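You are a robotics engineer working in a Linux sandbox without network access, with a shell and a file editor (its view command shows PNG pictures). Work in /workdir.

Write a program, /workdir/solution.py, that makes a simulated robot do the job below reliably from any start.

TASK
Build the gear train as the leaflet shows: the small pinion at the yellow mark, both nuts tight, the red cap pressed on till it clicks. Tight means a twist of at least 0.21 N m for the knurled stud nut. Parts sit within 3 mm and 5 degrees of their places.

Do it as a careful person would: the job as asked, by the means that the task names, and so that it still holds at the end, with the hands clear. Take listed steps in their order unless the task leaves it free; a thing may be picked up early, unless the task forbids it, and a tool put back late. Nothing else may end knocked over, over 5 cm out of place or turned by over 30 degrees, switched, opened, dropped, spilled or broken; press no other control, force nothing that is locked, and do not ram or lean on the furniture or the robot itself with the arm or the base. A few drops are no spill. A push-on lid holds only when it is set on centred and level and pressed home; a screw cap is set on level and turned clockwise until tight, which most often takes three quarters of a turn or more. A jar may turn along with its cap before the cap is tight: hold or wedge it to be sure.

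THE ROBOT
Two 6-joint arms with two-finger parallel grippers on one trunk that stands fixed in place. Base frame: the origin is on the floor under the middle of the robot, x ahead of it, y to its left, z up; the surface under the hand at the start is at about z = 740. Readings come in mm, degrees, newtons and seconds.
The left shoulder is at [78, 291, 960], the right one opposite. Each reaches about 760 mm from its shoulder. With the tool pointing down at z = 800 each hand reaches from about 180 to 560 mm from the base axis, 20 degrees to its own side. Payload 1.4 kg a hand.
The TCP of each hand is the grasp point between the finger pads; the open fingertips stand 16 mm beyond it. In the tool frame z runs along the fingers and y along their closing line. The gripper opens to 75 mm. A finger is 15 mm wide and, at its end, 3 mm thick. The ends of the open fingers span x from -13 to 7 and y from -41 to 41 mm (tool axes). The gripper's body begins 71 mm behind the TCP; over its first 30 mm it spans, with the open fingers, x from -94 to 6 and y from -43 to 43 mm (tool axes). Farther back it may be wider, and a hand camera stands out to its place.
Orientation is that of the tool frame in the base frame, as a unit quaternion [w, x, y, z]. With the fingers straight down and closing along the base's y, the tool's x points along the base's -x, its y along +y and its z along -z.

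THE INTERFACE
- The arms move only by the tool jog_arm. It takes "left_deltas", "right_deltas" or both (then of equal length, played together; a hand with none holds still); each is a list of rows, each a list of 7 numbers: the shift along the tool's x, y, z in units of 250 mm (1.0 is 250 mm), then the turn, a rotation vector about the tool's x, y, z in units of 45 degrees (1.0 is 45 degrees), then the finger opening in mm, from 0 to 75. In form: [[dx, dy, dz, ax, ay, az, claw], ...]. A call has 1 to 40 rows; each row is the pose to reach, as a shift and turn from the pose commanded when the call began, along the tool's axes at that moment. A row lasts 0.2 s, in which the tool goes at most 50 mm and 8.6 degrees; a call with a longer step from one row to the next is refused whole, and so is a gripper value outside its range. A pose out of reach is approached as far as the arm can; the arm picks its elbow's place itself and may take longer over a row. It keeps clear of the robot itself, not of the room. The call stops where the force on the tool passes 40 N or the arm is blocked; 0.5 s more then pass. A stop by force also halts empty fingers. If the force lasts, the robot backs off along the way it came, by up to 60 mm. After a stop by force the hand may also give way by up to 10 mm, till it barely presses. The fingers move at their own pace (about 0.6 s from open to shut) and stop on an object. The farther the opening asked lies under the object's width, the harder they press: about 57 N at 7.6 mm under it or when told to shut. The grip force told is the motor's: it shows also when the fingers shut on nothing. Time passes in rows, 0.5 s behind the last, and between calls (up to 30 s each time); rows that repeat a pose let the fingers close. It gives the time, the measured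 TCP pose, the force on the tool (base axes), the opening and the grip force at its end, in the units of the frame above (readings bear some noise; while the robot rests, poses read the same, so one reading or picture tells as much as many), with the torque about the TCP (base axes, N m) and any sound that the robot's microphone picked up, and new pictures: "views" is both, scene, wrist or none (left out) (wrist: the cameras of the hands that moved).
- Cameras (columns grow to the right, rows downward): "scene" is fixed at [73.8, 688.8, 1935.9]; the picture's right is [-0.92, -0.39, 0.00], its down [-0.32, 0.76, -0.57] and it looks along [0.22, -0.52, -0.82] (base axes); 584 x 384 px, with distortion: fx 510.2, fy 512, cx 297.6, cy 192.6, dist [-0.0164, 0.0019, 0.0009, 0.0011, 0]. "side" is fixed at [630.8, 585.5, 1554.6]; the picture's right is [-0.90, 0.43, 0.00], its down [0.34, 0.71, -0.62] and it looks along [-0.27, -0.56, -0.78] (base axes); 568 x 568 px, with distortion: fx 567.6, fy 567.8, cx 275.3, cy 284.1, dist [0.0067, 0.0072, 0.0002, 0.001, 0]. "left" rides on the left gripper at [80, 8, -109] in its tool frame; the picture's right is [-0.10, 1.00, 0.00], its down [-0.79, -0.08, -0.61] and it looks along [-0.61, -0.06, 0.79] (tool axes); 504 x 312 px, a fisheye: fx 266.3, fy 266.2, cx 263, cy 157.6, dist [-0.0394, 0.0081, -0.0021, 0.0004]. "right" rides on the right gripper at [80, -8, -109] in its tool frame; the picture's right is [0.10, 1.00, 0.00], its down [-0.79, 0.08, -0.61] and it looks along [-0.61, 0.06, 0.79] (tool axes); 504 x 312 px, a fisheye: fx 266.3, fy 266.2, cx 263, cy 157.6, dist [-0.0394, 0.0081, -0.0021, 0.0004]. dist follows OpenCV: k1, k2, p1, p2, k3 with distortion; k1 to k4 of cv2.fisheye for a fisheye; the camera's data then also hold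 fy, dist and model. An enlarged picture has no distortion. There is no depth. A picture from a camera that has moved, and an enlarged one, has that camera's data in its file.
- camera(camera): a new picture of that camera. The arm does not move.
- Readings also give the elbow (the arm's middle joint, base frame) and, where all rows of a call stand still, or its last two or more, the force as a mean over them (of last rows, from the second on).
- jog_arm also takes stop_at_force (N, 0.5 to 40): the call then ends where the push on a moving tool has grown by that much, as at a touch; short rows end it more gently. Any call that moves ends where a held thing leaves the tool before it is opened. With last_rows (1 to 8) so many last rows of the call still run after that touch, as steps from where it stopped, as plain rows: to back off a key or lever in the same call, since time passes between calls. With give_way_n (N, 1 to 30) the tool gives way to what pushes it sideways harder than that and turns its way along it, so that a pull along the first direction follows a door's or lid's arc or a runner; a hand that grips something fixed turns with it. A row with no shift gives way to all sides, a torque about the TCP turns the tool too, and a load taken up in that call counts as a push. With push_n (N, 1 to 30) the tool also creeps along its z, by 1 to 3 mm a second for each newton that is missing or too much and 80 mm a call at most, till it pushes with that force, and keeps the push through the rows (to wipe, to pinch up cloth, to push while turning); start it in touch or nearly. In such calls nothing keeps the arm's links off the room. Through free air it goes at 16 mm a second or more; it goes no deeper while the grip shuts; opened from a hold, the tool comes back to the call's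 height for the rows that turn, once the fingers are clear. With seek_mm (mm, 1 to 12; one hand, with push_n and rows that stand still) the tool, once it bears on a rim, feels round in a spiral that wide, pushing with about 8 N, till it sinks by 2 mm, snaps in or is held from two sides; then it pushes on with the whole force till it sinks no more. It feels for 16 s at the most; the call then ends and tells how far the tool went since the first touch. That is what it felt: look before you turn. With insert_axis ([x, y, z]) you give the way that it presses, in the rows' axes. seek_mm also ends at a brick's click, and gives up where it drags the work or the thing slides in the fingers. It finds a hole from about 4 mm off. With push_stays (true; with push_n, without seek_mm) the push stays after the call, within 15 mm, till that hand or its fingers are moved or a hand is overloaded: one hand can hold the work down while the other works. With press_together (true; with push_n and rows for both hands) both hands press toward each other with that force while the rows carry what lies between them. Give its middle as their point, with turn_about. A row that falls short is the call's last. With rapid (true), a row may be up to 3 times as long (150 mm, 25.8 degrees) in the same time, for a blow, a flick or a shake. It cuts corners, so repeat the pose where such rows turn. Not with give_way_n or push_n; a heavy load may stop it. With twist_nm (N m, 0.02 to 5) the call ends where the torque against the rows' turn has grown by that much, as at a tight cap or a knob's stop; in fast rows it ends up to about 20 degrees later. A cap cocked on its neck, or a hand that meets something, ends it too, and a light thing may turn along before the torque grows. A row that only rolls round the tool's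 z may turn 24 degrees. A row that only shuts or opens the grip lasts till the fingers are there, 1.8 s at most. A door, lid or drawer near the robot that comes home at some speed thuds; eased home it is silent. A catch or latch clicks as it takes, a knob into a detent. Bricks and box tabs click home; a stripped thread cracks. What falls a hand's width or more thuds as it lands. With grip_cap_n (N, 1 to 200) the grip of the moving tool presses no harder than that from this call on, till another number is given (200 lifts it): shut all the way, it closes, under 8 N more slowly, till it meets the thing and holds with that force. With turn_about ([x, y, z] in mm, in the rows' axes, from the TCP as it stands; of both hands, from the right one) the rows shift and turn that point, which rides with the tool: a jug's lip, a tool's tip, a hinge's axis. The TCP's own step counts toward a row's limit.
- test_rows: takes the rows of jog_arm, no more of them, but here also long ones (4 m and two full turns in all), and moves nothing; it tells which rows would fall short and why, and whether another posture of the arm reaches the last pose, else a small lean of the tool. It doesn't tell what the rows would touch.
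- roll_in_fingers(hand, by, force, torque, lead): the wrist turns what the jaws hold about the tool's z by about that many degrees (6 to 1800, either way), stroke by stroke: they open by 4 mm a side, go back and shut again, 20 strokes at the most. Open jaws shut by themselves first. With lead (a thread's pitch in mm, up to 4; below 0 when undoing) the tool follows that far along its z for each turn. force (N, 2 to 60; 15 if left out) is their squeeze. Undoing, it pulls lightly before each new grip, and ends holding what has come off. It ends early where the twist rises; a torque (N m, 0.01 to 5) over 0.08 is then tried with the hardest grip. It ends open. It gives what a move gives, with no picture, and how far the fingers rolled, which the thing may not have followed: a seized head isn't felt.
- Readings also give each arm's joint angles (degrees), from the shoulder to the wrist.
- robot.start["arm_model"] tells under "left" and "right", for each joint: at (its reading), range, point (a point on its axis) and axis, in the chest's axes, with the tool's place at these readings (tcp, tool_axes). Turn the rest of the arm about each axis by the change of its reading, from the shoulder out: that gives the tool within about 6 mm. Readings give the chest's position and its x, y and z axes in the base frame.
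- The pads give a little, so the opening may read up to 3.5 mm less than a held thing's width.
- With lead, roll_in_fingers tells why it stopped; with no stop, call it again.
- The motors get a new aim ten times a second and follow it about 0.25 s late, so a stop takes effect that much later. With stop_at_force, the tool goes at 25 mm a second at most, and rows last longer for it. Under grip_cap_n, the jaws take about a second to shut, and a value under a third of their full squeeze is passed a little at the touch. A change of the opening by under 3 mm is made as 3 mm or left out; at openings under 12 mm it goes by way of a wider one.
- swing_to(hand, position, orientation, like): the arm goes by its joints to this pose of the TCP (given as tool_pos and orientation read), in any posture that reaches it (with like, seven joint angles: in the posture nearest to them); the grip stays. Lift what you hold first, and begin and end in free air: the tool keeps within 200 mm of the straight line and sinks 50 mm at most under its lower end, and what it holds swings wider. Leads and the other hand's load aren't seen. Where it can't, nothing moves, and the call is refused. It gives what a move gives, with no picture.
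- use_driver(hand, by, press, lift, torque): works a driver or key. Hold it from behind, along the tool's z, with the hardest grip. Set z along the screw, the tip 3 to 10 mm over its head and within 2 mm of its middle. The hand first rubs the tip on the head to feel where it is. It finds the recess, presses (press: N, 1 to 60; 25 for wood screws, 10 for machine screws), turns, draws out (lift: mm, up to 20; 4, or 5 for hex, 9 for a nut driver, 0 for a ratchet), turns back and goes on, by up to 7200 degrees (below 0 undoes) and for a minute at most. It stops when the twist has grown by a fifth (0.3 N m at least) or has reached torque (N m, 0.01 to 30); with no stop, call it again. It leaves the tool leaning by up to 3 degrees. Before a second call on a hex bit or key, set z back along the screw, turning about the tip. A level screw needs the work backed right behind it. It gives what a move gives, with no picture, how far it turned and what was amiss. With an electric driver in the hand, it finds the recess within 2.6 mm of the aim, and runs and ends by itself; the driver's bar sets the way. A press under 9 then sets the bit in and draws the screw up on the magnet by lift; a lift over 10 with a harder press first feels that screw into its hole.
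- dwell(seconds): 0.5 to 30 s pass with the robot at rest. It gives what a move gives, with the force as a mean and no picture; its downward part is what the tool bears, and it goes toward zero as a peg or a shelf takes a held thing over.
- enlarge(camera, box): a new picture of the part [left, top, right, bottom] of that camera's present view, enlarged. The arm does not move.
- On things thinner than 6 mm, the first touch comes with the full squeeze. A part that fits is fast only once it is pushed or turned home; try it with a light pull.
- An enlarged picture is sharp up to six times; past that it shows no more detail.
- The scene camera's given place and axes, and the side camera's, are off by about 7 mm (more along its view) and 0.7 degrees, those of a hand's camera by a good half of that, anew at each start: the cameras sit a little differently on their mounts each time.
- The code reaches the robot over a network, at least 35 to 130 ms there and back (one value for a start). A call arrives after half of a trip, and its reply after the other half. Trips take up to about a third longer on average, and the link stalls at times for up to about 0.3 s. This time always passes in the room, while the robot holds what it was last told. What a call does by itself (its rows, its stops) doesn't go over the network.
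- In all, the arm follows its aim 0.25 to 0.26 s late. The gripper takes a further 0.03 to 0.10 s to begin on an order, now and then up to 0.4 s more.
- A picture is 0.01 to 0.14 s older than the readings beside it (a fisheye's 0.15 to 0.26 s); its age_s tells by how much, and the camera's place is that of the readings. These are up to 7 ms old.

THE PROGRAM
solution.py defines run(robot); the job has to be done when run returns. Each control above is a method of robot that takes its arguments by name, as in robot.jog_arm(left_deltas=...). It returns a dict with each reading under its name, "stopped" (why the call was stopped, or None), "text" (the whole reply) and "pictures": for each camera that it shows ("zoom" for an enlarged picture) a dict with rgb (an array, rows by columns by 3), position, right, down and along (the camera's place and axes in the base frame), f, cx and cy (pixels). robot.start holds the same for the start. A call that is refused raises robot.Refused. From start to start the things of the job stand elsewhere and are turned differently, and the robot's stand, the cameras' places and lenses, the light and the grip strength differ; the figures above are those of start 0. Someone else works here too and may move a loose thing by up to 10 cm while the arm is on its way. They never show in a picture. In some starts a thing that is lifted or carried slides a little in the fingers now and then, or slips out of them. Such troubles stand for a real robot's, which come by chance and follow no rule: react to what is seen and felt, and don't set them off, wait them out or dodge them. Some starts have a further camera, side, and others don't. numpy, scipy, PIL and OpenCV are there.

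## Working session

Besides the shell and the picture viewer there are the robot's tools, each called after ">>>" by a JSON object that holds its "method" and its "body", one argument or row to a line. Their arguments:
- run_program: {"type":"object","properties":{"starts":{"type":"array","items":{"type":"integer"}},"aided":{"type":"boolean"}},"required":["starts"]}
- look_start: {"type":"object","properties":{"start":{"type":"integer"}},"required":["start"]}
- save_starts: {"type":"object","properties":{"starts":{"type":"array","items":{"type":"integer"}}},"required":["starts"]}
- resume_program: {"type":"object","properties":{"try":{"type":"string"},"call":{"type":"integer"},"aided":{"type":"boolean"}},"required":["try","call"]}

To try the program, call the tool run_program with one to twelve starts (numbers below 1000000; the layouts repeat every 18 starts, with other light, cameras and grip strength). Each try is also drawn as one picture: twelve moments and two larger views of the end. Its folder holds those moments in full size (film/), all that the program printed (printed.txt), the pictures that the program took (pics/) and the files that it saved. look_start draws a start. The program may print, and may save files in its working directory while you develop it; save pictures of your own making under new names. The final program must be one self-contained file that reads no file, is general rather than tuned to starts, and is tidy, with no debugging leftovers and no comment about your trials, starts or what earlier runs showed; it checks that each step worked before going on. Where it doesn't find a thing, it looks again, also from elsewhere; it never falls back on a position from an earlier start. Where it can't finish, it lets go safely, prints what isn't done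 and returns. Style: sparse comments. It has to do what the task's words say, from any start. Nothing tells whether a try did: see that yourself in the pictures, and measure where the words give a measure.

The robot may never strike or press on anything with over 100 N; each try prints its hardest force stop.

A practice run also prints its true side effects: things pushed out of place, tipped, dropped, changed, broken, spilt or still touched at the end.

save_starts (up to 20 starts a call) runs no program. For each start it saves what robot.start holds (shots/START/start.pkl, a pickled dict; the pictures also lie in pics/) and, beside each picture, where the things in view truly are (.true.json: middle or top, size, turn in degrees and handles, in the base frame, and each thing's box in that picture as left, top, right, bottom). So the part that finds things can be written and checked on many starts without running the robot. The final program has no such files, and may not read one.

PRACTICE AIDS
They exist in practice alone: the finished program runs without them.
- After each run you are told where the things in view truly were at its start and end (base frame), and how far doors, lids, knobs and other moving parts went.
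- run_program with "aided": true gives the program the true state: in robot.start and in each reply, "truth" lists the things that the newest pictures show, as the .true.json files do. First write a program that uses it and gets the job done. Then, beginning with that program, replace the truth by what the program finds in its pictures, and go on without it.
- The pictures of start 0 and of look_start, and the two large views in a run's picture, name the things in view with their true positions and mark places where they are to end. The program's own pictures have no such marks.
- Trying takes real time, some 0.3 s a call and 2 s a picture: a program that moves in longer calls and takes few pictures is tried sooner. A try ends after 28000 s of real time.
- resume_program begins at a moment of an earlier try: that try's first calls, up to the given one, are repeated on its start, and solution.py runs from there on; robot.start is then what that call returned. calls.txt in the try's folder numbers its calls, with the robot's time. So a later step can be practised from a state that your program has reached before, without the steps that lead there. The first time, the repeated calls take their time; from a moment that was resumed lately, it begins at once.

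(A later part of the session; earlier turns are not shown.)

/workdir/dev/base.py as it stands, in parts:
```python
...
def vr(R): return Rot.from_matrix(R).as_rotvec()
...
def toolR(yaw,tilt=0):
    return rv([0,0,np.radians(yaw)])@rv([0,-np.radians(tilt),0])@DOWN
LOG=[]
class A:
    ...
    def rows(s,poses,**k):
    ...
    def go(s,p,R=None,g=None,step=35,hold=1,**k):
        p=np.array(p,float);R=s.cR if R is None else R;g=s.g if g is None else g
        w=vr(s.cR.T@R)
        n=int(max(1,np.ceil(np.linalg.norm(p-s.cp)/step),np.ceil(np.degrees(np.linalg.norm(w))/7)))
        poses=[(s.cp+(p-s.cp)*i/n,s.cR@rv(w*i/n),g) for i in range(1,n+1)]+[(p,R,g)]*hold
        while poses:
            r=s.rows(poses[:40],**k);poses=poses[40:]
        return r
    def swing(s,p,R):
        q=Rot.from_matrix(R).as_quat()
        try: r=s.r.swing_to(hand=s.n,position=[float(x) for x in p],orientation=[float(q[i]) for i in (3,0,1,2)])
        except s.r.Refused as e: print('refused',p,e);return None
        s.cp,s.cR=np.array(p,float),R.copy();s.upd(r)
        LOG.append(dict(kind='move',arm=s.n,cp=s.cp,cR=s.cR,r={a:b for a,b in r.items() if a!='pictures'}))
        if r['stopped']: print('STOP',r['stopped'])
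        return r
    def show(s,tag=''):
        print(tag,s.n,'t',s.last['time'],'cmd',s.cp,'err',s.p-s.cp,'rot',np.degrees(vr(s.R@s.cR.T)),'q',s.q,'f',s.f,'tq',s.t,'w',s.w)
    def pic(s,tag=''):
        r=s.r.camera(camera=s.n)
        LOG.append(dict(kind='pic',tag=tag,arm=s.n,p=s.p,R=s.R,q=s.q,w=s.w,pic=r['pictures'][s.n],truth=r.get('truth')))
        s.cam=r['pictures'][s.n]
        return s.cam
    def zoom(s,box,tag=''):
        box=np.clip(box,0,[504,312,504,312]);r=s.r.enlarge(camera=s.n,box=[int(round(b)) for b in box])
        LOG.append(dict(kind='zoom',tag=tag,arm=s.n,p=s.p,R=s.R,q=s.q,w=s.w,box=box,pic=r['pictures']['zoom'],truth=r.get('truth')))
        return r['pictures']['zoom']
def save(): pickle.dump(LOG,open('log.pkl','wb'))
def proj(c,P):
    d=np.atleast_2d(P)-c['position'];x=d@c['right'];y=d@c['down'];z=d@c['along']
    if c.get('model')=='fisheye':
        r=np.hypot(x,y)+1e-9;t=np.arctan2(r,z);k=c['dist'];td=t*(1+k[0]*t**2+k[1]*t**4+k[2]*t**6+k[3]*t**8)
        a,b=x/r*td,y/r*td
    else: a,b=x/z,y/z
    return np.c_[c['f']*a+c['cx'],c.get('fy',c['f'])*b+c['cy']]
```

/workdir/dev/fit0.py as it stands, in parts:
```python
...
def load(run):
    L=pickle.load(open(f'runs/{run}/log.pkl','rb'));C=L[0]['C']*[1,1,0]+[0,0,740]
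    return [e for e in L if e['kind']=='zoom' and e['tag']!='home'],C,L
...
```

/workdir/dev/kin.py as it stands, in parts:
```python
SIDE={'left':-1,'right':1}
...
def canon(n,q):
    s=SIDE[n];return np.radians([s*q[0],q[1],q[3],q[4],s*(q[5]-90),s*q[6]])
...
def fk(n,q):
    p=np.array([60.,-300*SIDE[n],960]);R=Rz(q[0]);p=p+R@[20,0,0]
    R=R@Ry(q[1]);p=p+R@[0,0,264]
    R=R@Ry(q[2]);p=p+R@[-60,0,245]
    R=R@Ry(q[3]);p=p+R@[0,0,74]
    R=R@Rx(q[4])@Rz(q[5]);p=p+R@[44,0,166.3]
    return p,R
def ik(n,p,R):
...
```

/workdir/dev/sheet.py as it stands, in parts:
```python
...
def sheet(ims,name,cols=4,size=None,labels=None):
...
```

```bash
cd /workdir; cat > dev/ex4.py <<'E'
def qmeas(a):
    q=canon(a.n,a.last[a.n+'_joint angles']);q0=q.copy()
    p,R=fk(a.n,q);J=np.array([np.r_[(fk(a.n,q+e*1e-5)[0]-p),vr(fk(a.n,q+e*1e-5)[1]@R.T)]/1e-5 for e in np.eye(6)]).T
    Wt=np.diag(1/np.array([.08]*3+[.0007]*3));A_=np.vstack([Wt@J,np.eye(6)/.0006])
    return q+np.linalg.lstsq(A_,np.r_[Wt@np.r_[a.p-p,vr(a.R@R.T)],np.zeros(6)],rcond=None)[0]
def run(robot):
    rng=np.random.default_rng(1);out={}
    L=A(robot,'left');Rr=A(robot,'right');Rr.swing([300,-330,950],toolR(0))
    a=L;p0,R0=np.array([400,60,880.]),toolR(-35,15);q0=ik('left',p0,R0)
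    def jq(qs,**k):
        a.rows([(*fk(a.n,q),75) for q in qs],**k);return qmeas(a)
    a.swing(p0,R0);D=np.radians
    jq([q0-D(2.5)]);jq([q0]);rec=[]
    for k in list(range(1,17))+list(range(15,-9,-1)):
        q=q0+D(.15)*k;rec.append((q,jq([q]),a.f,a.t))
    out['steps']=rec
    sg=np.array([1,1,-1,1,1,1])
    for name,prof in [('1row',[1,1,0]),('2row',[1,1,.5,0]),('4row',[1,1,.75,.5,.25,0]),('10row',[1,1]+list(np.linspace(.9,0,10))),('dither',[1,-.8,.65,-.52,.42,-.34,.27,-.2,.15,-.1,.05,0]),('dither2',[1,1,-.7,-.7,.5,.5,-.36,-.36,.25,.25,-.16,-.16,.08,.08,0])]:
        rec=[]
        for k in range(10):
            q=q0+D(rng.uniform(-.7,.7,6))
            rec.append((q,jq([q-sg*D(3)*s for s in prof]),a.f,a.t))
        out[name]=rec
        e=np.degrees([r[1]-r[0] for r in rec]);pe=np.array([fk(a.n,r[1])[0]-fk(a.n,r[0])[0] for r in rec])
        print(name,e.mean(0),e.std(0),pe.mean(0),pe.std(0))
    pickle.dump(out,open('out.pkl','wb'))
E
cat dev/base.py dev/kin.py dev/ex4.py > solution.py
```

```text
(no output)
```

>>> {"method": "run_program", "body": {
  "starts": [17,4,9],
  "aided": true
}}

```text
start 17: the program ran to its end; ended at 172 s after 104 calls; force stops 0; side effects: none; picture: runs/008_start17/film.png
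truly, at the start (base frame, mm): bronze gear bush middle [310.0, 22.0, 761.0], turned 69.0 degrees; bronze gear bush middle [527.0, -17.0, 761.0], turned 179.0 degrees; bronze gear bush middle [576.0, 86.0, 761.0], turned 155.0 degrees; small pinion middle [350.0, 179.0, 746.0], turned -146.0 degrees; short spacer middle [539.0, 289.0, 746.0], turned -29.0 degrees; long spacer middle [568.0, 171.0, 752.0], turned 44.0 degrees; double gear middle [360.0, -180.0, 758.0], turned 95.0 degrees; brass gear middle [307.0, -304.0, 752.0], turned 106.0 degrees; orange tie bar middle [485.0, -372.0, 745.0], turned -121.0 degrees; knurled stud nut middle [553.0, 33.0, 749.0], turned -164.0 degrees; knurled stud nut middle [516.0, 189.0, 749.0], turned 21.0 degrees; red dust cap middle [512.0, -232.0, 748.0], turned 34.0 degrees; green gear quadrant middle [405.0, 0.0, 784.0], turned -90.0 degrees; leaflet middle [727.0, -114.0, 873.0], turned -92.0 degrees
truly, at the end (base frame, mm): bronze gear bush middle [310.0, 22.0, 761.0], turned 69.0 degrees; bronze gear bush middle [527.0, -17.0, 761.0], turned 179.0 degrees; bronze gear bush middle [576.0, 86.0, 761.0], turned 155.0 degrees; small pinion middle [350.0, 179.0, 746.0], turned -146.0 degrees; short spacer middle [539.0, 289.0, 746.0], turned -29.0 degrees; long spacer middle [568.0, 171.0, 752.0], turned 44.0 degrees; double gear middle [360.0, -180.0, 758.0], turned 95.0 degrees; brass gear middle [307.0, -304.0, 752.0], turned 106.0 degrees; orange tie bar middle [485.0, -372.0, 745.0], turned -121.0 degrees; knurled stud nut middle [553.0, 33.0, 749.0], turned -164.0 degrees; knurled stud nut middle [516.0, 189.0, 749.0], turned 21.0 degrees; red dust cap middle [512.0, -232.0, 748.0], turned 34.0 degrees; green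 gear quadrant middle [405.0, 0.0, 784.0], turned -90.0 degrees; leaflet middle [727.0, -114.0, 873.0], turned -92.0 degrees
1row [-0.29 -1.09  0.86 -0.61 -0.31 -0.36] [0.19 0.12 0.24 0.26 0.11 0.18] [-1.34 -0.88  3.73] [0.66 1.21 1.1 ]
2row [-0.18 -1.05  0.9  -0.78 -0.29 -0.35] [0.11 0.27 0.42 0.24 0.08 0.13] [-0.52 -0.53  3.39] [1.08 0.95 1.02]
4row [-0.3  -0.72  0.5  -0.37 -0.4  -0.42] [0.09 0.2  0.25 0.19 0.12 0.15] [-0.88 -1.05  2.8 ] [0.48 0.63 0.61]
10row [-0.21 -0.67  0.61 -0.5  -0.42 -0.23] [0.13 0.09 0.19 0.22 0.13 0.15] [-0.47 -0.3   2.03] [0.58 0.6  0.47]
dither [ 0.01  0.05  0.12 -0.03  0.03 -0.01] [0.08 0.14 0.26 0.21 0.06 0.08] [-0.48  0.3  -0.9 ] [0.64 0.65 1.17]
dither2 [ 0.07  0.09 -0.03  0.08  0.11  0.1 ] [0.06 0.23 0.36 0.22 0.09 0.16] [-0.1   0.39 -0.49] [1.01 0.81 1.7 ]

start 4: the program ran to its end; ended at 176 s after 104 calls; force stops 0; side effects: none; picture: runs/008_start4/film.png
truly, at the start (base frame, mm): bronze gear bush middle [594.0, 261.0, 761.0], turned 93.0 degrees; bronze gear bush middle [312.0, -21.0, 761.0], turned -85.0 degrees; bronze gear bush middle [302.0, 179.0, 761.0], turned -141.0 degrees; small pinion middle [528.0, 64.0, 746.0], turned 143.0 degrees; short spacer middle [256.0, 232.0, 746.0], turned 6.0 degrees; long spacer middle [507.0, 276.0, 752.0], turned -58.0 degrees; double gear middle [335.0, -245.0, 758.0], turned -66.0 degrees; brass gear middle [414.0, -373.0, 752.0], turned -173.0 degrees; orange tie bar middle [556.0, -382.0, 745.0], turned -153.0 degrees; knurled stud nut middle [596.0, 17.0, 749.0], turned -129.0 degrees; knurled stud nut middle [511.0, 128.0, 749.0], turned 104.0 degrees; red dust cap middle [566.0, -171.0, 748.0], turned -19.0 degrees; green gear quadrant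 middle [405.0, -50.0, 784.0], turned -90.0 degrees
truly, at the end (base frame, mm): bronze gear bush middle [594.0, 261.0, 761.0], turned 93.0 degrees; bronze gear bush middle [312.0, -21.0, 761.0], turned -85.0 degrees; bronze gear bush middle [302.0, 179.0, 761.0], turned -141.0 degrees; small pinion middle [528.0, 64.0, 746.0], turned 143.0 degrees; short spacer middle [256.0, 232.0, 746.0], turned 6.0 degrees; long spacer middle [507.0, 276.0, 752.0], turned -58.0 degrees; double gear middle [335.0, -245.0, 758.0], turned -66.0 degrees; brass gear middle [414.0, -373.0, 752.0], turned -173.0 degrees; orange tie bar middle [556.0, -382.0, 745.0], turned -153.0 degrees; knurled stud nut middle [596.0, 17.0, 749.0], turned -129.0 degrees; knurled stud nut middle [511.0, 128.0, 749.0], turned 104.0 degrees; red dust cap middle [566.0, -171.0, 748.0], turned -19.0 degrees; green gear quadrant middle [405.0, -50.0, 784.0], turned -90.0 degrees; leaflet middle [743.0, 0.0, 873.0], turned -94.0 degrees
1row [-0.21 -0.98  0.74 -0.54 -0.22 -0.37] [0.12 0.17 0.3  0.19 0.12 0.15] [-0.94 -0.78  3.56] [1.05 0.51 0.77]
2row [-0.17 -0.95  0.7  -0.47 -0.24 -0.28] [0.07 0.1  0.18 0.13 0.09 0.16] [-0.79 -0.31  3.52] [0.52 0.48 0.68]
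4row [-0.18 -0.67  0.55 -0.46 -0.29 -0.22] [0.07 0.18 0.25 0.22 0.17 0.13] [-0.42 -0.47  2.28] [0.46 0.29 0.63]
10row [-0.19 -0.71  0.62 -0.46 -0.35 -0.32] [0.06 0.19 0.23 0.23 0.16 0.16] [-0.66 -0.29  2.26] [0.31 0.41 0.68]
dither [ 0.1   0.04 -0.03  0.03 -0.    0.04] [0.07 0.15 0.13 0.13 0.05 0.1 ] [ 0.41  0.61 -0.16] [0.69 0.56 0.79]
dither2 [-0.02  0.11 -0.01  0.12 -0.01  0.04] [0.06 0.12 0.14 0.12 0.06 0.09] [-0.59  0.27 -0.77] [0.74 0.65 0.98]

start 9: the program ran to its end; ended at 172 s after 104 calls; force stops 0; side effects: none; picture: runs/008_start9/film.png
truly, at the start (base frame, mm): bronze gear bush middle [474.0, 134.0, 761.0], turned -131.0 degrees; bronze gear bush middle [282.0, 176.0, 761.0], turned 96.0 degrees; bronze gear bush middle [213.0, -20.0, 761.0], turned -157.0 degrees; small pinion middle [307.0, 66.0, 746.0], turned 16.0 degrees; short spacer middle [307.0, 130.0, 746.0], turned -16.0 degrees; long spacer middle [440.0, -98.0, 752.0], turned 43.0 degrees; double gear middle [234.0, -193.0, 758.0], turned -96.0 degrees; brass gear middle [338.0, -401.0, 752.0], turned -162.0 degrees; orange tie bar middle [475.0, -392.0, 745.0], turned 152.0 degrees; knurled stud nut middle [470.0, 43.0, 749.0], turned -14.0 degrees; knurled stud nut middle [483.0, 308.0, 749.0], turned -171.0 degrees; red dust cap middle [452.0, -160.0, 748.0], turned 125.0 degrees; green gear quadrant middle [355.0, -100.0, 784.0], turned -90.0 degrees
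truly, at the end (base frame, mm): bronze gear bush middle [474.0, 134.0, 761.0], turned -131.0 degrees; bronze gear bush middle [282.0, 176.0, 761.0], turned 96.0 degrees; bronze gear bush middle [213.0, -20.0, 761.0], turned -157.0 degrees; small pinion middle [307.0, 66.0, 746.0], turned 16.0 degrees; short spacer middle [307.0, 130.0, 746.0], turned -16.0 degrees; long spacer middle [440.0, -98.0, 752.0], turned 43.0 degrees; double gear middle [234.0, -193.0, 758.0], turned -96.0 degrees; brass gear middle [338.0, -401.0, 752.0], turned -162.0 degrees; orange tie bar middle [475.0, -392.0, 745.0], turned 152.0 degrees; knurled stud nut middle [470.0, 43.0, 749.0], turned -14.0 degrees; knurled stud nut middle [483.0, 308.0, 749.0], turned -171.0 degrees; red dust cap middle [452.0, -160.0, 748.0], turned 125.0 degrees; green gear quadrant middle [355.0, -100.0, 784.0], turned -90.0 degrees; leaflet middle [677.0, -159.0, 873.0], turned -84.0 degrees
1row [-0.33 -0.91  0.63 -0.35 -0.34 -0.35] [0.14 0.1  0.24 0.25 0.15 0.18] [-1.5  -0.98  3.5 ] [0.46 0.81 0.79]
2row [-0.24 -0.88  0.7  -0.48 -0.32 -0.33] [0.07 0.3  0.35 0.22 0.09 0.11] [-1.03 -0.55  3.02] [0.67 0.52 0.86]
4row [-0.29 -0.75  0.72 -0.54 -0.45 -0.34] [0.08 0.17 0.25 0.18 0.17 0.16] [-1.06 -0.59  2.08] [0.74 0.38 0.57]
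10row [-0.3  -0.69  0.63 -0.45 -0.47 -0.3 ] [0.1  0.14 0.18 0.15 0.15 0.14] [-1.04 -0.53  2.02] [0.31 0.41 0.64]
dither [ 0.06  0.07 -0.06  0.12  0.03  0.02] [0.09 0.14 0.16 0.15 0.08 0.11] [-0.05  0.48 -0.31] [0.87 0.47 0.64]
dither2 [ 0.06  0.11 -0.01  0.1   0.13  0.13] [0.06 0.13 0.17 0.15 0.11 0.13] [-0.34  0.45 -0.76] [0.7  0.94 0.96]
```

```bash
cd /workdir; python3 - <<'E'
import pickle,numpy as np
np.set_printoptions(precision=2,suppress=True,linewidth=250)
for s in (17,4):
    o=pickle.load(open(f'runs/008_start{s}/out.pkl','rb'))['steps']
    q0=o[0][0]
    print('cmd',np.degrees([r[0][0]-q0[0] for r in o]))
    for j in range(6): print(j,np.degrees([r[1][j]-q0[j] for r in o]))
E
```

```text
cmd [ 0.    0.15  0.3   0.45  0.6   0.75  0.9   1.05  1.2   1.35  1.5   1.65  1.8   1.95  2.1   2.25  2.1   1.95  1.8   1.65  1.5   1.35  1.2   1.05  0.9   0.75  0.6   0.45  0.3   0.15  0.   -0.15 -0.3  -0.45 -0.6  -0.75 -0.9  -1.05 -1.2  -1.35]
0 [-0.31 -0.34 -0.07  0.12  0.33  0.5   0.61  0.66  0.96  0.99  1.12  1.53  1.48  1.56  1.94  1.92  1.97  1.83  1.76  1.64  1.6   1.48  1.38  1.36  0.88  0.75  0.71  0.55  0.47  0.28  0.17  0.08  0.02 -0.13 -0.23 -0.55 -0.66 -0.8  -0.89 -1.11]
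1 [-0.99 -0.92 -0.54 -0.36 -0.25 -0.12  0.28  0.55  0.61  0.75  1.01  1.01  1.1   1.3   1.35  1.49  1.73  1.67  1.7   1.67  1.67  1.65  1.68  1.57  1.64  1.64  1.54  1.51  1.15  1.05  0.99  0.93  0.74  0.61  0.47  0.26  0.28 -0.06 -0.03 -0.27]
2 [ 0.33  0.54  0.61  0.57  1.15  1.18  1.2   1.18  1.19  1.17  1.18  1.31  1.61  1.69  2.23  2.31  2.26  2.28  2.2   2.11  1.99  1.76  1.46  1.41  1.11  0.98  0.5   0.39  0.39  0.26  0.02 -0.01 -0.04 -0.51 -0.73 -0.76 -0.94 -0.94 -0.99 -1.11]
3 [-0.63 -0.65 -0.22 -0.18 -0.12  0.06  0.29  0.78  0.75  1.12  1.38  1.36  1.39  1.64  1.69  1.81  2.12  2.08  1.99  1.69  1.5   1.48  1.35  1.09  1.06  1.08  1.02  0.96  0.71  0.6   0.3   0.26  0.17  0.06 -0.12 -0.33 -0.31 -0.73 -0.81 -0.91]
4 [-0.31 -0.18  0.02  0.2   0.3   0.26  0.42  0.43  0.83  0.92  0.87  1.37  1.31  1.32  1.93  1.9   1.93  1.81  1.79  1.73  1.73  1.75  1.68  1.57  1.01  0.93  0.93  0.91  0.72  0.42  0.38  0.36  0.14  0.02 -0.3  -0.56 -0.57 -0.79 -0.78 -1.13]
5 [-0.63 -0.34 -0.36  0.16  0.18  0.21  0.68  0.64  0.74  1.02  1.08  1.24  1.45  1.47  2.05  1.99  2.07  2.    1.98  1.93  1.64  1.64  1.59  1.27  1.19  0.75  0.67  0.66  0.65  0.24  0.26  0.28 -0.06 -0.05 -0.34 -0.41 -0.46 -0.86 -0.91 -0.96]
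cmd [ 0.    0.15  0.3   0.45  0.6   0.75  0.9   1.05  1.2   1.35  1.5   1.65  1.8   1.95  2.1   2.25  2.1   1.95  1.8   1.65  1.5   1.35  1.2   1.05  0.9   0.75  0.6   0.45  0.3   0.15  0.   -0.15 -0.3  -0.45 -0.6  -0.75 -0.9  -1.05 -1.2  -1.35]
0 [-0.08  0.03  0.12  0.37  0.55  0.56  0.77  0.77  1.05  1.05  1.19  1.5   1.52  1.65  1.95  2.08  2.08  2.02  1.92  1.77  1.59  1.56  1.55  1.26  1.11  1.16  0.85  0.75  0.53  0.4   0.27  0.07 -0.18 -0.21 -0.41 -0.42 -0.73 -0.91 -1.11 -1.31]
1 [-0.97 -0.58 -0.52 -0.12  0.26  0.31  0.43  0.52  0.53  0.59  0.78  0.89  0.97  1.35  1.58  1.59  1.61  1.6   1.54  1.6   1.56  1.52  1.51  1.52  1.47  1.47  1.29  1.29  1.19  0.82  0.85  0.77  0.59  0.46  0.29  0.26  0.16 -0.21 -0.18 -0.48]
2 [ 0.5   0.47  0.49  0.48  0.67  0.68  0.68  0.8   0.88  1.23  1.27  1.41  1.87  1.89  1.88  2.36  2.28  2.31  2.26  1.49  1.49  1.49  1.48  1.41  1.27  0.76  0.77  0.72  0.69  0.61  0.38  0.33  0.2  -0.04 -0.23 -0.64 -0.71 -0.93 -1.41 -1.49]
3 [-0.88 -0.51 -0.52 -0.13  0.36  0.44  0.45  0.48  0.7   0.82  1.14  1.28  1.4   1.78  1.9   1.9   2.14  2.09  2.08  2.06  1.71  1.68  1.58  1.56  1.49  1.24  0.67  0.72  0.57  0.29  0.29  0.19  0.02 -0.16 -0.43 -0.45 -0.5  -0.83 -0.71 -0.94]
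4 [-0.27 -0.02 -0.03  0.23  0.44  0.43  0.79  0.72  1.    1.21  1.21  1.52  1.49  1.55  1.9   1.89  1.92  1.9   1.88  1.69  1.58  1.61  1.61  1.24  1.02  1.09  0.81  0.81  0.64  0.51  0.42  0.13 -0.05 -0.21 -0.31 -0.28 -0.6  -0.89 -0.87 -1.17]
5 [-0.15 -0.18 -0.14  0.27  0.31  0.65  0.67  0.67  0.79  1.15  1.15  1.28  1.57  1.66  1.73  1.85  1.85  1.87  1.89  1.82  1.75  1.78  1.45  1.34  1.28  1.04  0.97  0.87  0.62  0.57  0.47  0.17  0.03 -0.23 -0.37 -0.32 -0.42 -0.85 -1.04 -1.04]
```

```bash
cd /workdir; cat > dev/ex5.py <<'E'
CAM={'left':np.array([80,8,-109.]),'right':np.array([80,-8,-109.])}
def run(robot):
    L=A(robot,'left');R=A(robot,'right')
    R.swing([300,-330,950],toolR(0))
    for a in (L,R):
        a.swing([400,-250*SIDE[a.n],860],toolR(0,0))
        for g in (75,40,16,0):
            a.go(a.cp,g=g,hold=3);a.pic('own')
            a.zoom([170,60,350,240],'own%d'%g)
            if g in (75,40): 
                a.zoom([150+(75-g)*.9,100,234+(75-g)*.9,184],'ownL%d'%g);a.zoom([290-(75-g)*.9,90,374-(75-g)*.9,174],'ownR%d'%g)
            else: a.zoom([220,95,304,179],'ownM%d'%g)
        a.go(a.cp,g=75,hold=3)
    R.swing([330,-90,900],toolR(75,45));R.show()
    for yaw,g in ((-15,75),(-15,0),(-105,75),(-105,0),(-60,40),(60,75)):
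        L.swing([390,110,870],toolR(yaw,0));L.go(L.cp,g=g,hold=3);L.show()
        cam=R.pic('other');LOG[-1]['other']=(L.p,L.R,g)
        u=proj(cam,L.p+L.R@[0,0,-70])[0];R.zoom([u[0]-110,u[1]-110,u[0]+110,u[1]+110],'other')
        u=proj(cam,L.p+L.R@[-10,0,-20])[0];R.zoom([u[0]-50,u[1]-50,u[0]+50,u[1]+50],'other')
    save()
E
cat dev/base.py dev/kin.py dev/ex5.py > solution.py
```

```text
(no output)
```

>>> {"method": "run_program", "body": {
  "starts": [4],
  "aided": true
}}

```text
start 4: the program ran to its end; ended at 42 s after 72 calls; force stops 0; side effects: none; picture: runs/009_start4/film.png
truly, at the start (base frame, mm): bronze gear bush middle [594.0, 261.0, 761.0], turned 93.0 degrees; bronze gear bush middle [312.0, -21.0, 761.0], turned -85.0 degrees; bronze gear bush middle [302.0, 179.0, 761.0], turned -141.0 degrees; small pinion middle [528.0, 64.0, 746.0], turned 143.0 degrees; short spacer middle [256.0, 232.0, 746.0], turned 6.0 degrees; long spacer middle [507.0, 276.0, 752.0], turned -58.0 degrees; double gear middle [335.0, -245.0, 758.0], turned -66.0 degrees; brass gear middle [414.0, -373.0, 752.0], turned -173.0 degrees; orange tie bar middle [556.0, -382.0, 745.0], turned -153.0 degrees; knurled stud nut middle [596.0, 17.0, 749.0], turned -129.0 degrees; knurled stud nut middle [511.0, 128.0, 749.0], turned 104.0 degrees; red dust cap middle [566.0, -171.0, 748.0], turned -19.0 degrees; green gear quadrant middle [405.0, -50.0, 784.0], turned -90.0 degrees
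truly, at the end (base frame, mm): bronze gear bush middle [594.0, 261.0, 761.0], turned 93.0 degrees; bronze gear bush middle [312.0, -21.0, 761.0], turned -85.0 degrees; bronze gear bush middle [302.0, 179.0, 761.0], turned -141.0 degrees; small pinion middle [528.0, 64.0, 746.0], turned 143.0 degrees; short spacer middle [256.0, 232.0, 746.0], turned 6.0 degrees; long spacer middle [507.0, 276.0, 752.0], turned -58.0 degrees; double gear middle [335.0, -245.0, 758.0], turned -66.0 degrees; brass gear middle [414.0, -373.0, 752.0], turned -173.0 degrees; orange tie bar middle [556.0, -382.0, 745.0], turned -153.0 degrees; knurled stud nut middle [596.0, 17.0, 749.0], turned -129.0 degrees; knurled stud nut middle [511.0, 128.0, 749.0], turned 104.0 degrees; red dust cap middle [566.0, -171.0, 748.0], turned -19.0 degrees; green gear quadrant middle [405.0, -50.0, 784.0], turned -90.0 degrees; leaflet middle [743.0, 0.0, 873.0], turned -94.0 degrees
 right t 23.4 cmd [330. -90. 900.] err [ 1.9 -1.7 -2.1] rot [-0.6   0.73 -1.01] q [ 26.9  -1.1   0.  131.8  16.1  58.9 -37.5] f [ 1.8  1.  -0.1] tq [ 0.    0.05 -0.07] w 75.0
 left t 25.9 cmd [390. 110. 870.] err [-0.5 -0.4  1.7] rot [-0.19 -0.55 -0.4 ] q [28.5 36.2  0.  81.5 61.7 90.  13.2] f [-1.3  0.7 -0.1] tq [ 0.04  0.   -0.03] w 75.0
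 left t 28.9 cmd [390. 110. 870.] err [-0.5 -0.5  1.7] rot [-0.27 -0.31 -0.06] q [28.5 36.3  0.  81.2 62.  89.9 13.3] f [-2.1  1.1 -0.4] tq [-0.01  0.01  0.  ] w 0.0
 left t 32.3 cmd [390. 110. 870.] err [ 0.2  0.9 -3.2] rot [0.22 0.46 0.3 ] q [ 36.   31.2   0.   90.8  58.5  90.  -68.7] f [ 1.8 -0.6 -0.1] tq [0.   0.03 0.  ] w 74.8
 left t 35.2 cmd [390. 110. 870.] err [ 0.1  0.9 -3.2] rot [0.38 0.44 0.05] q [ 36.   31.2   0.   90.8  58.6  90.  -68.9] f [ 0.4 -0.2 -0.2] tq [0.   0.01 0.02] w 0.0
 left t 38.1 cmd [390. 110. 870.] err [-0.5 -0.5  1.9] rot [-0.17 -0.3  -0.41] q [ 33.1  35.4   0.   82.7  61.4  90.  -27.3] f [-2.4  0.4 -0.5] tq [-0.01  0.03 -0.01] w 40.0
 left t 41.4 cmd [390. 110. 870.] err [-1.3 -1.3 -3.5] rot [ 0.42  0.64 -0.25] q [23.7 29.1  0.  94.1 57.6 90.1 83.3] f [ 2.  -0.6  0.3] tq [-0.02  0.01 -0.01] w 75.0
```

```bash
cd /workdir; python3 - <<'E'
import sys; sys.path.insert(0,'dev')
from base import *;from sheet import sheet
L=pickle.load(open('runs/009_start4/log.pkl','rb'))
Z=[e for e in L if e['kind']=='zoom' and e['tag']=='other']
g=lambda im:(255*(im/255.)**.6).astype(np.uint8)[::-1,::-1]
sheet([g(e['pic']['rgb']) for e in Z],'pics/a.png',4,450,[f"{i} {e['pic']['f']}" for i,e in enumerate(Z)])
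E
```

```text
(no output)
```

View /workdir/pics/a.png

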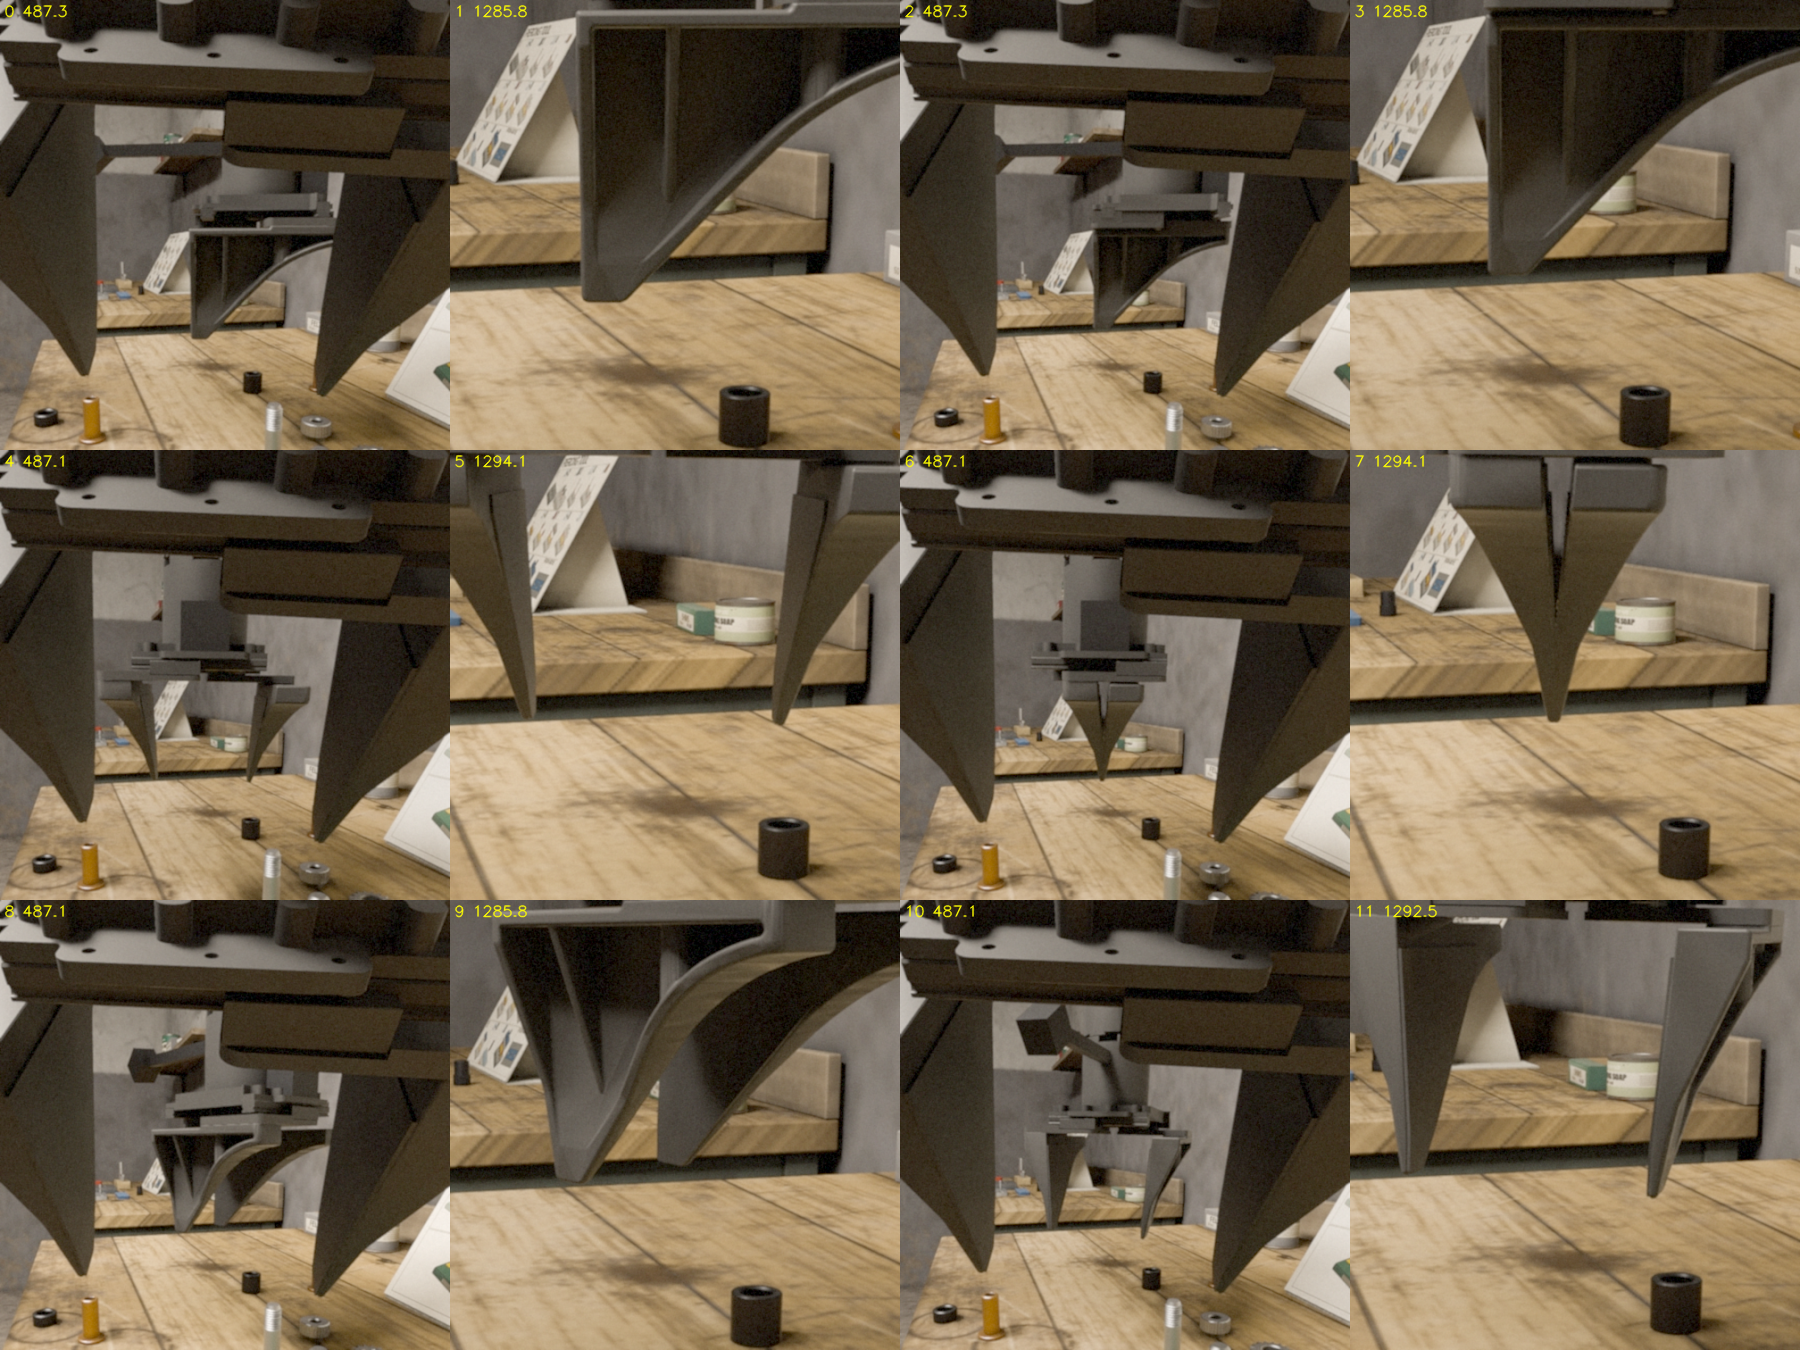

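```bash
cd /workdir; python3 - <<'E'
import sys; sys.path.insert(0,'dev')
from base import *;from sheet import sheet
L=pickle.load(open('runs/009_start4/log.pkl','rb'))
Z=[e for e in L if e['kind']=='zoom' and e['tag'].startswith('own')]
g=lambda im:(255*(im/255.)**.6).astype(np.uint8)
sel=[Z[i] for i in (0,1,2,3,4,5,7,9)]
sheet([g(e['pic']['rgb']) for e in sel],'pics/a.png',4,None,[f"{e['tag']} {e['pic']['f']}" for i,e in enumerate(sel)])
E
```

```text
(no output)
```

View /workdir/pics/a.png

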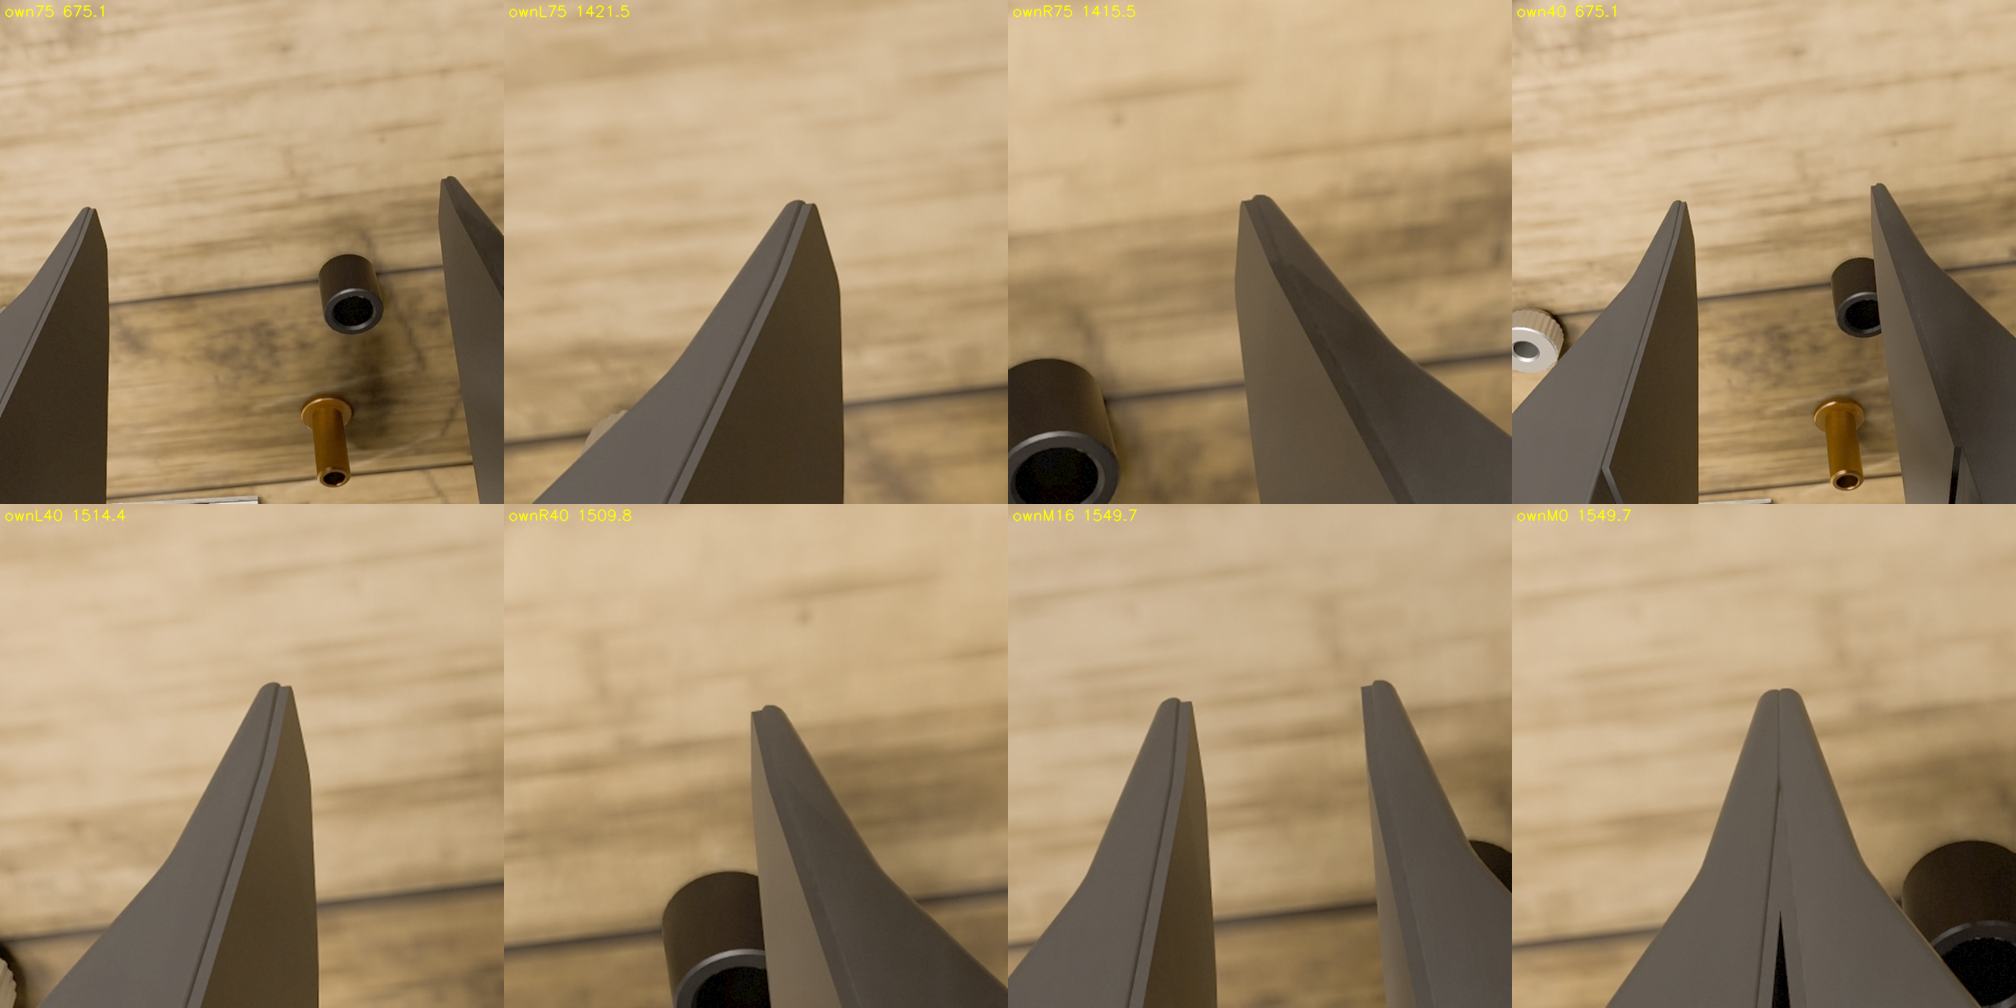

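```bash
cd /workdir; python3 - <<'E'
import sys; sys.path.insert(0,'dev')
from base import *;from sheet import sheet
L=pickle.load(open('runs/006_start17/log.pkl','rb'))
Z=[e for e in L if e['kind']=='zoom']
g=lambda im:(255*(im/255.)**.7).astype(np.uint8)
def crop(i,cx,cy,h):
    k=504/380;x,y=int(cx*k),int(cy*k);return g(Z[i]['pic']['rgb'][y-h:y+h,x-h:x+h])
ims=[crop(2,160,172,125),crop(3,160,180,125),crop(4,177,208,100),crop(0,148,210,125),crop(1,155,215,125),crop(8,175,195,105),crop(9,178,215,85),crop(5,180,186,95),crop(20,190,192,80),crop(21,186,190,70),crop(15,190,170,170),crop(17,188,180,170)]
sheet(ims,'pics/a.png',4,500)
E
```

```text
(no output)
```

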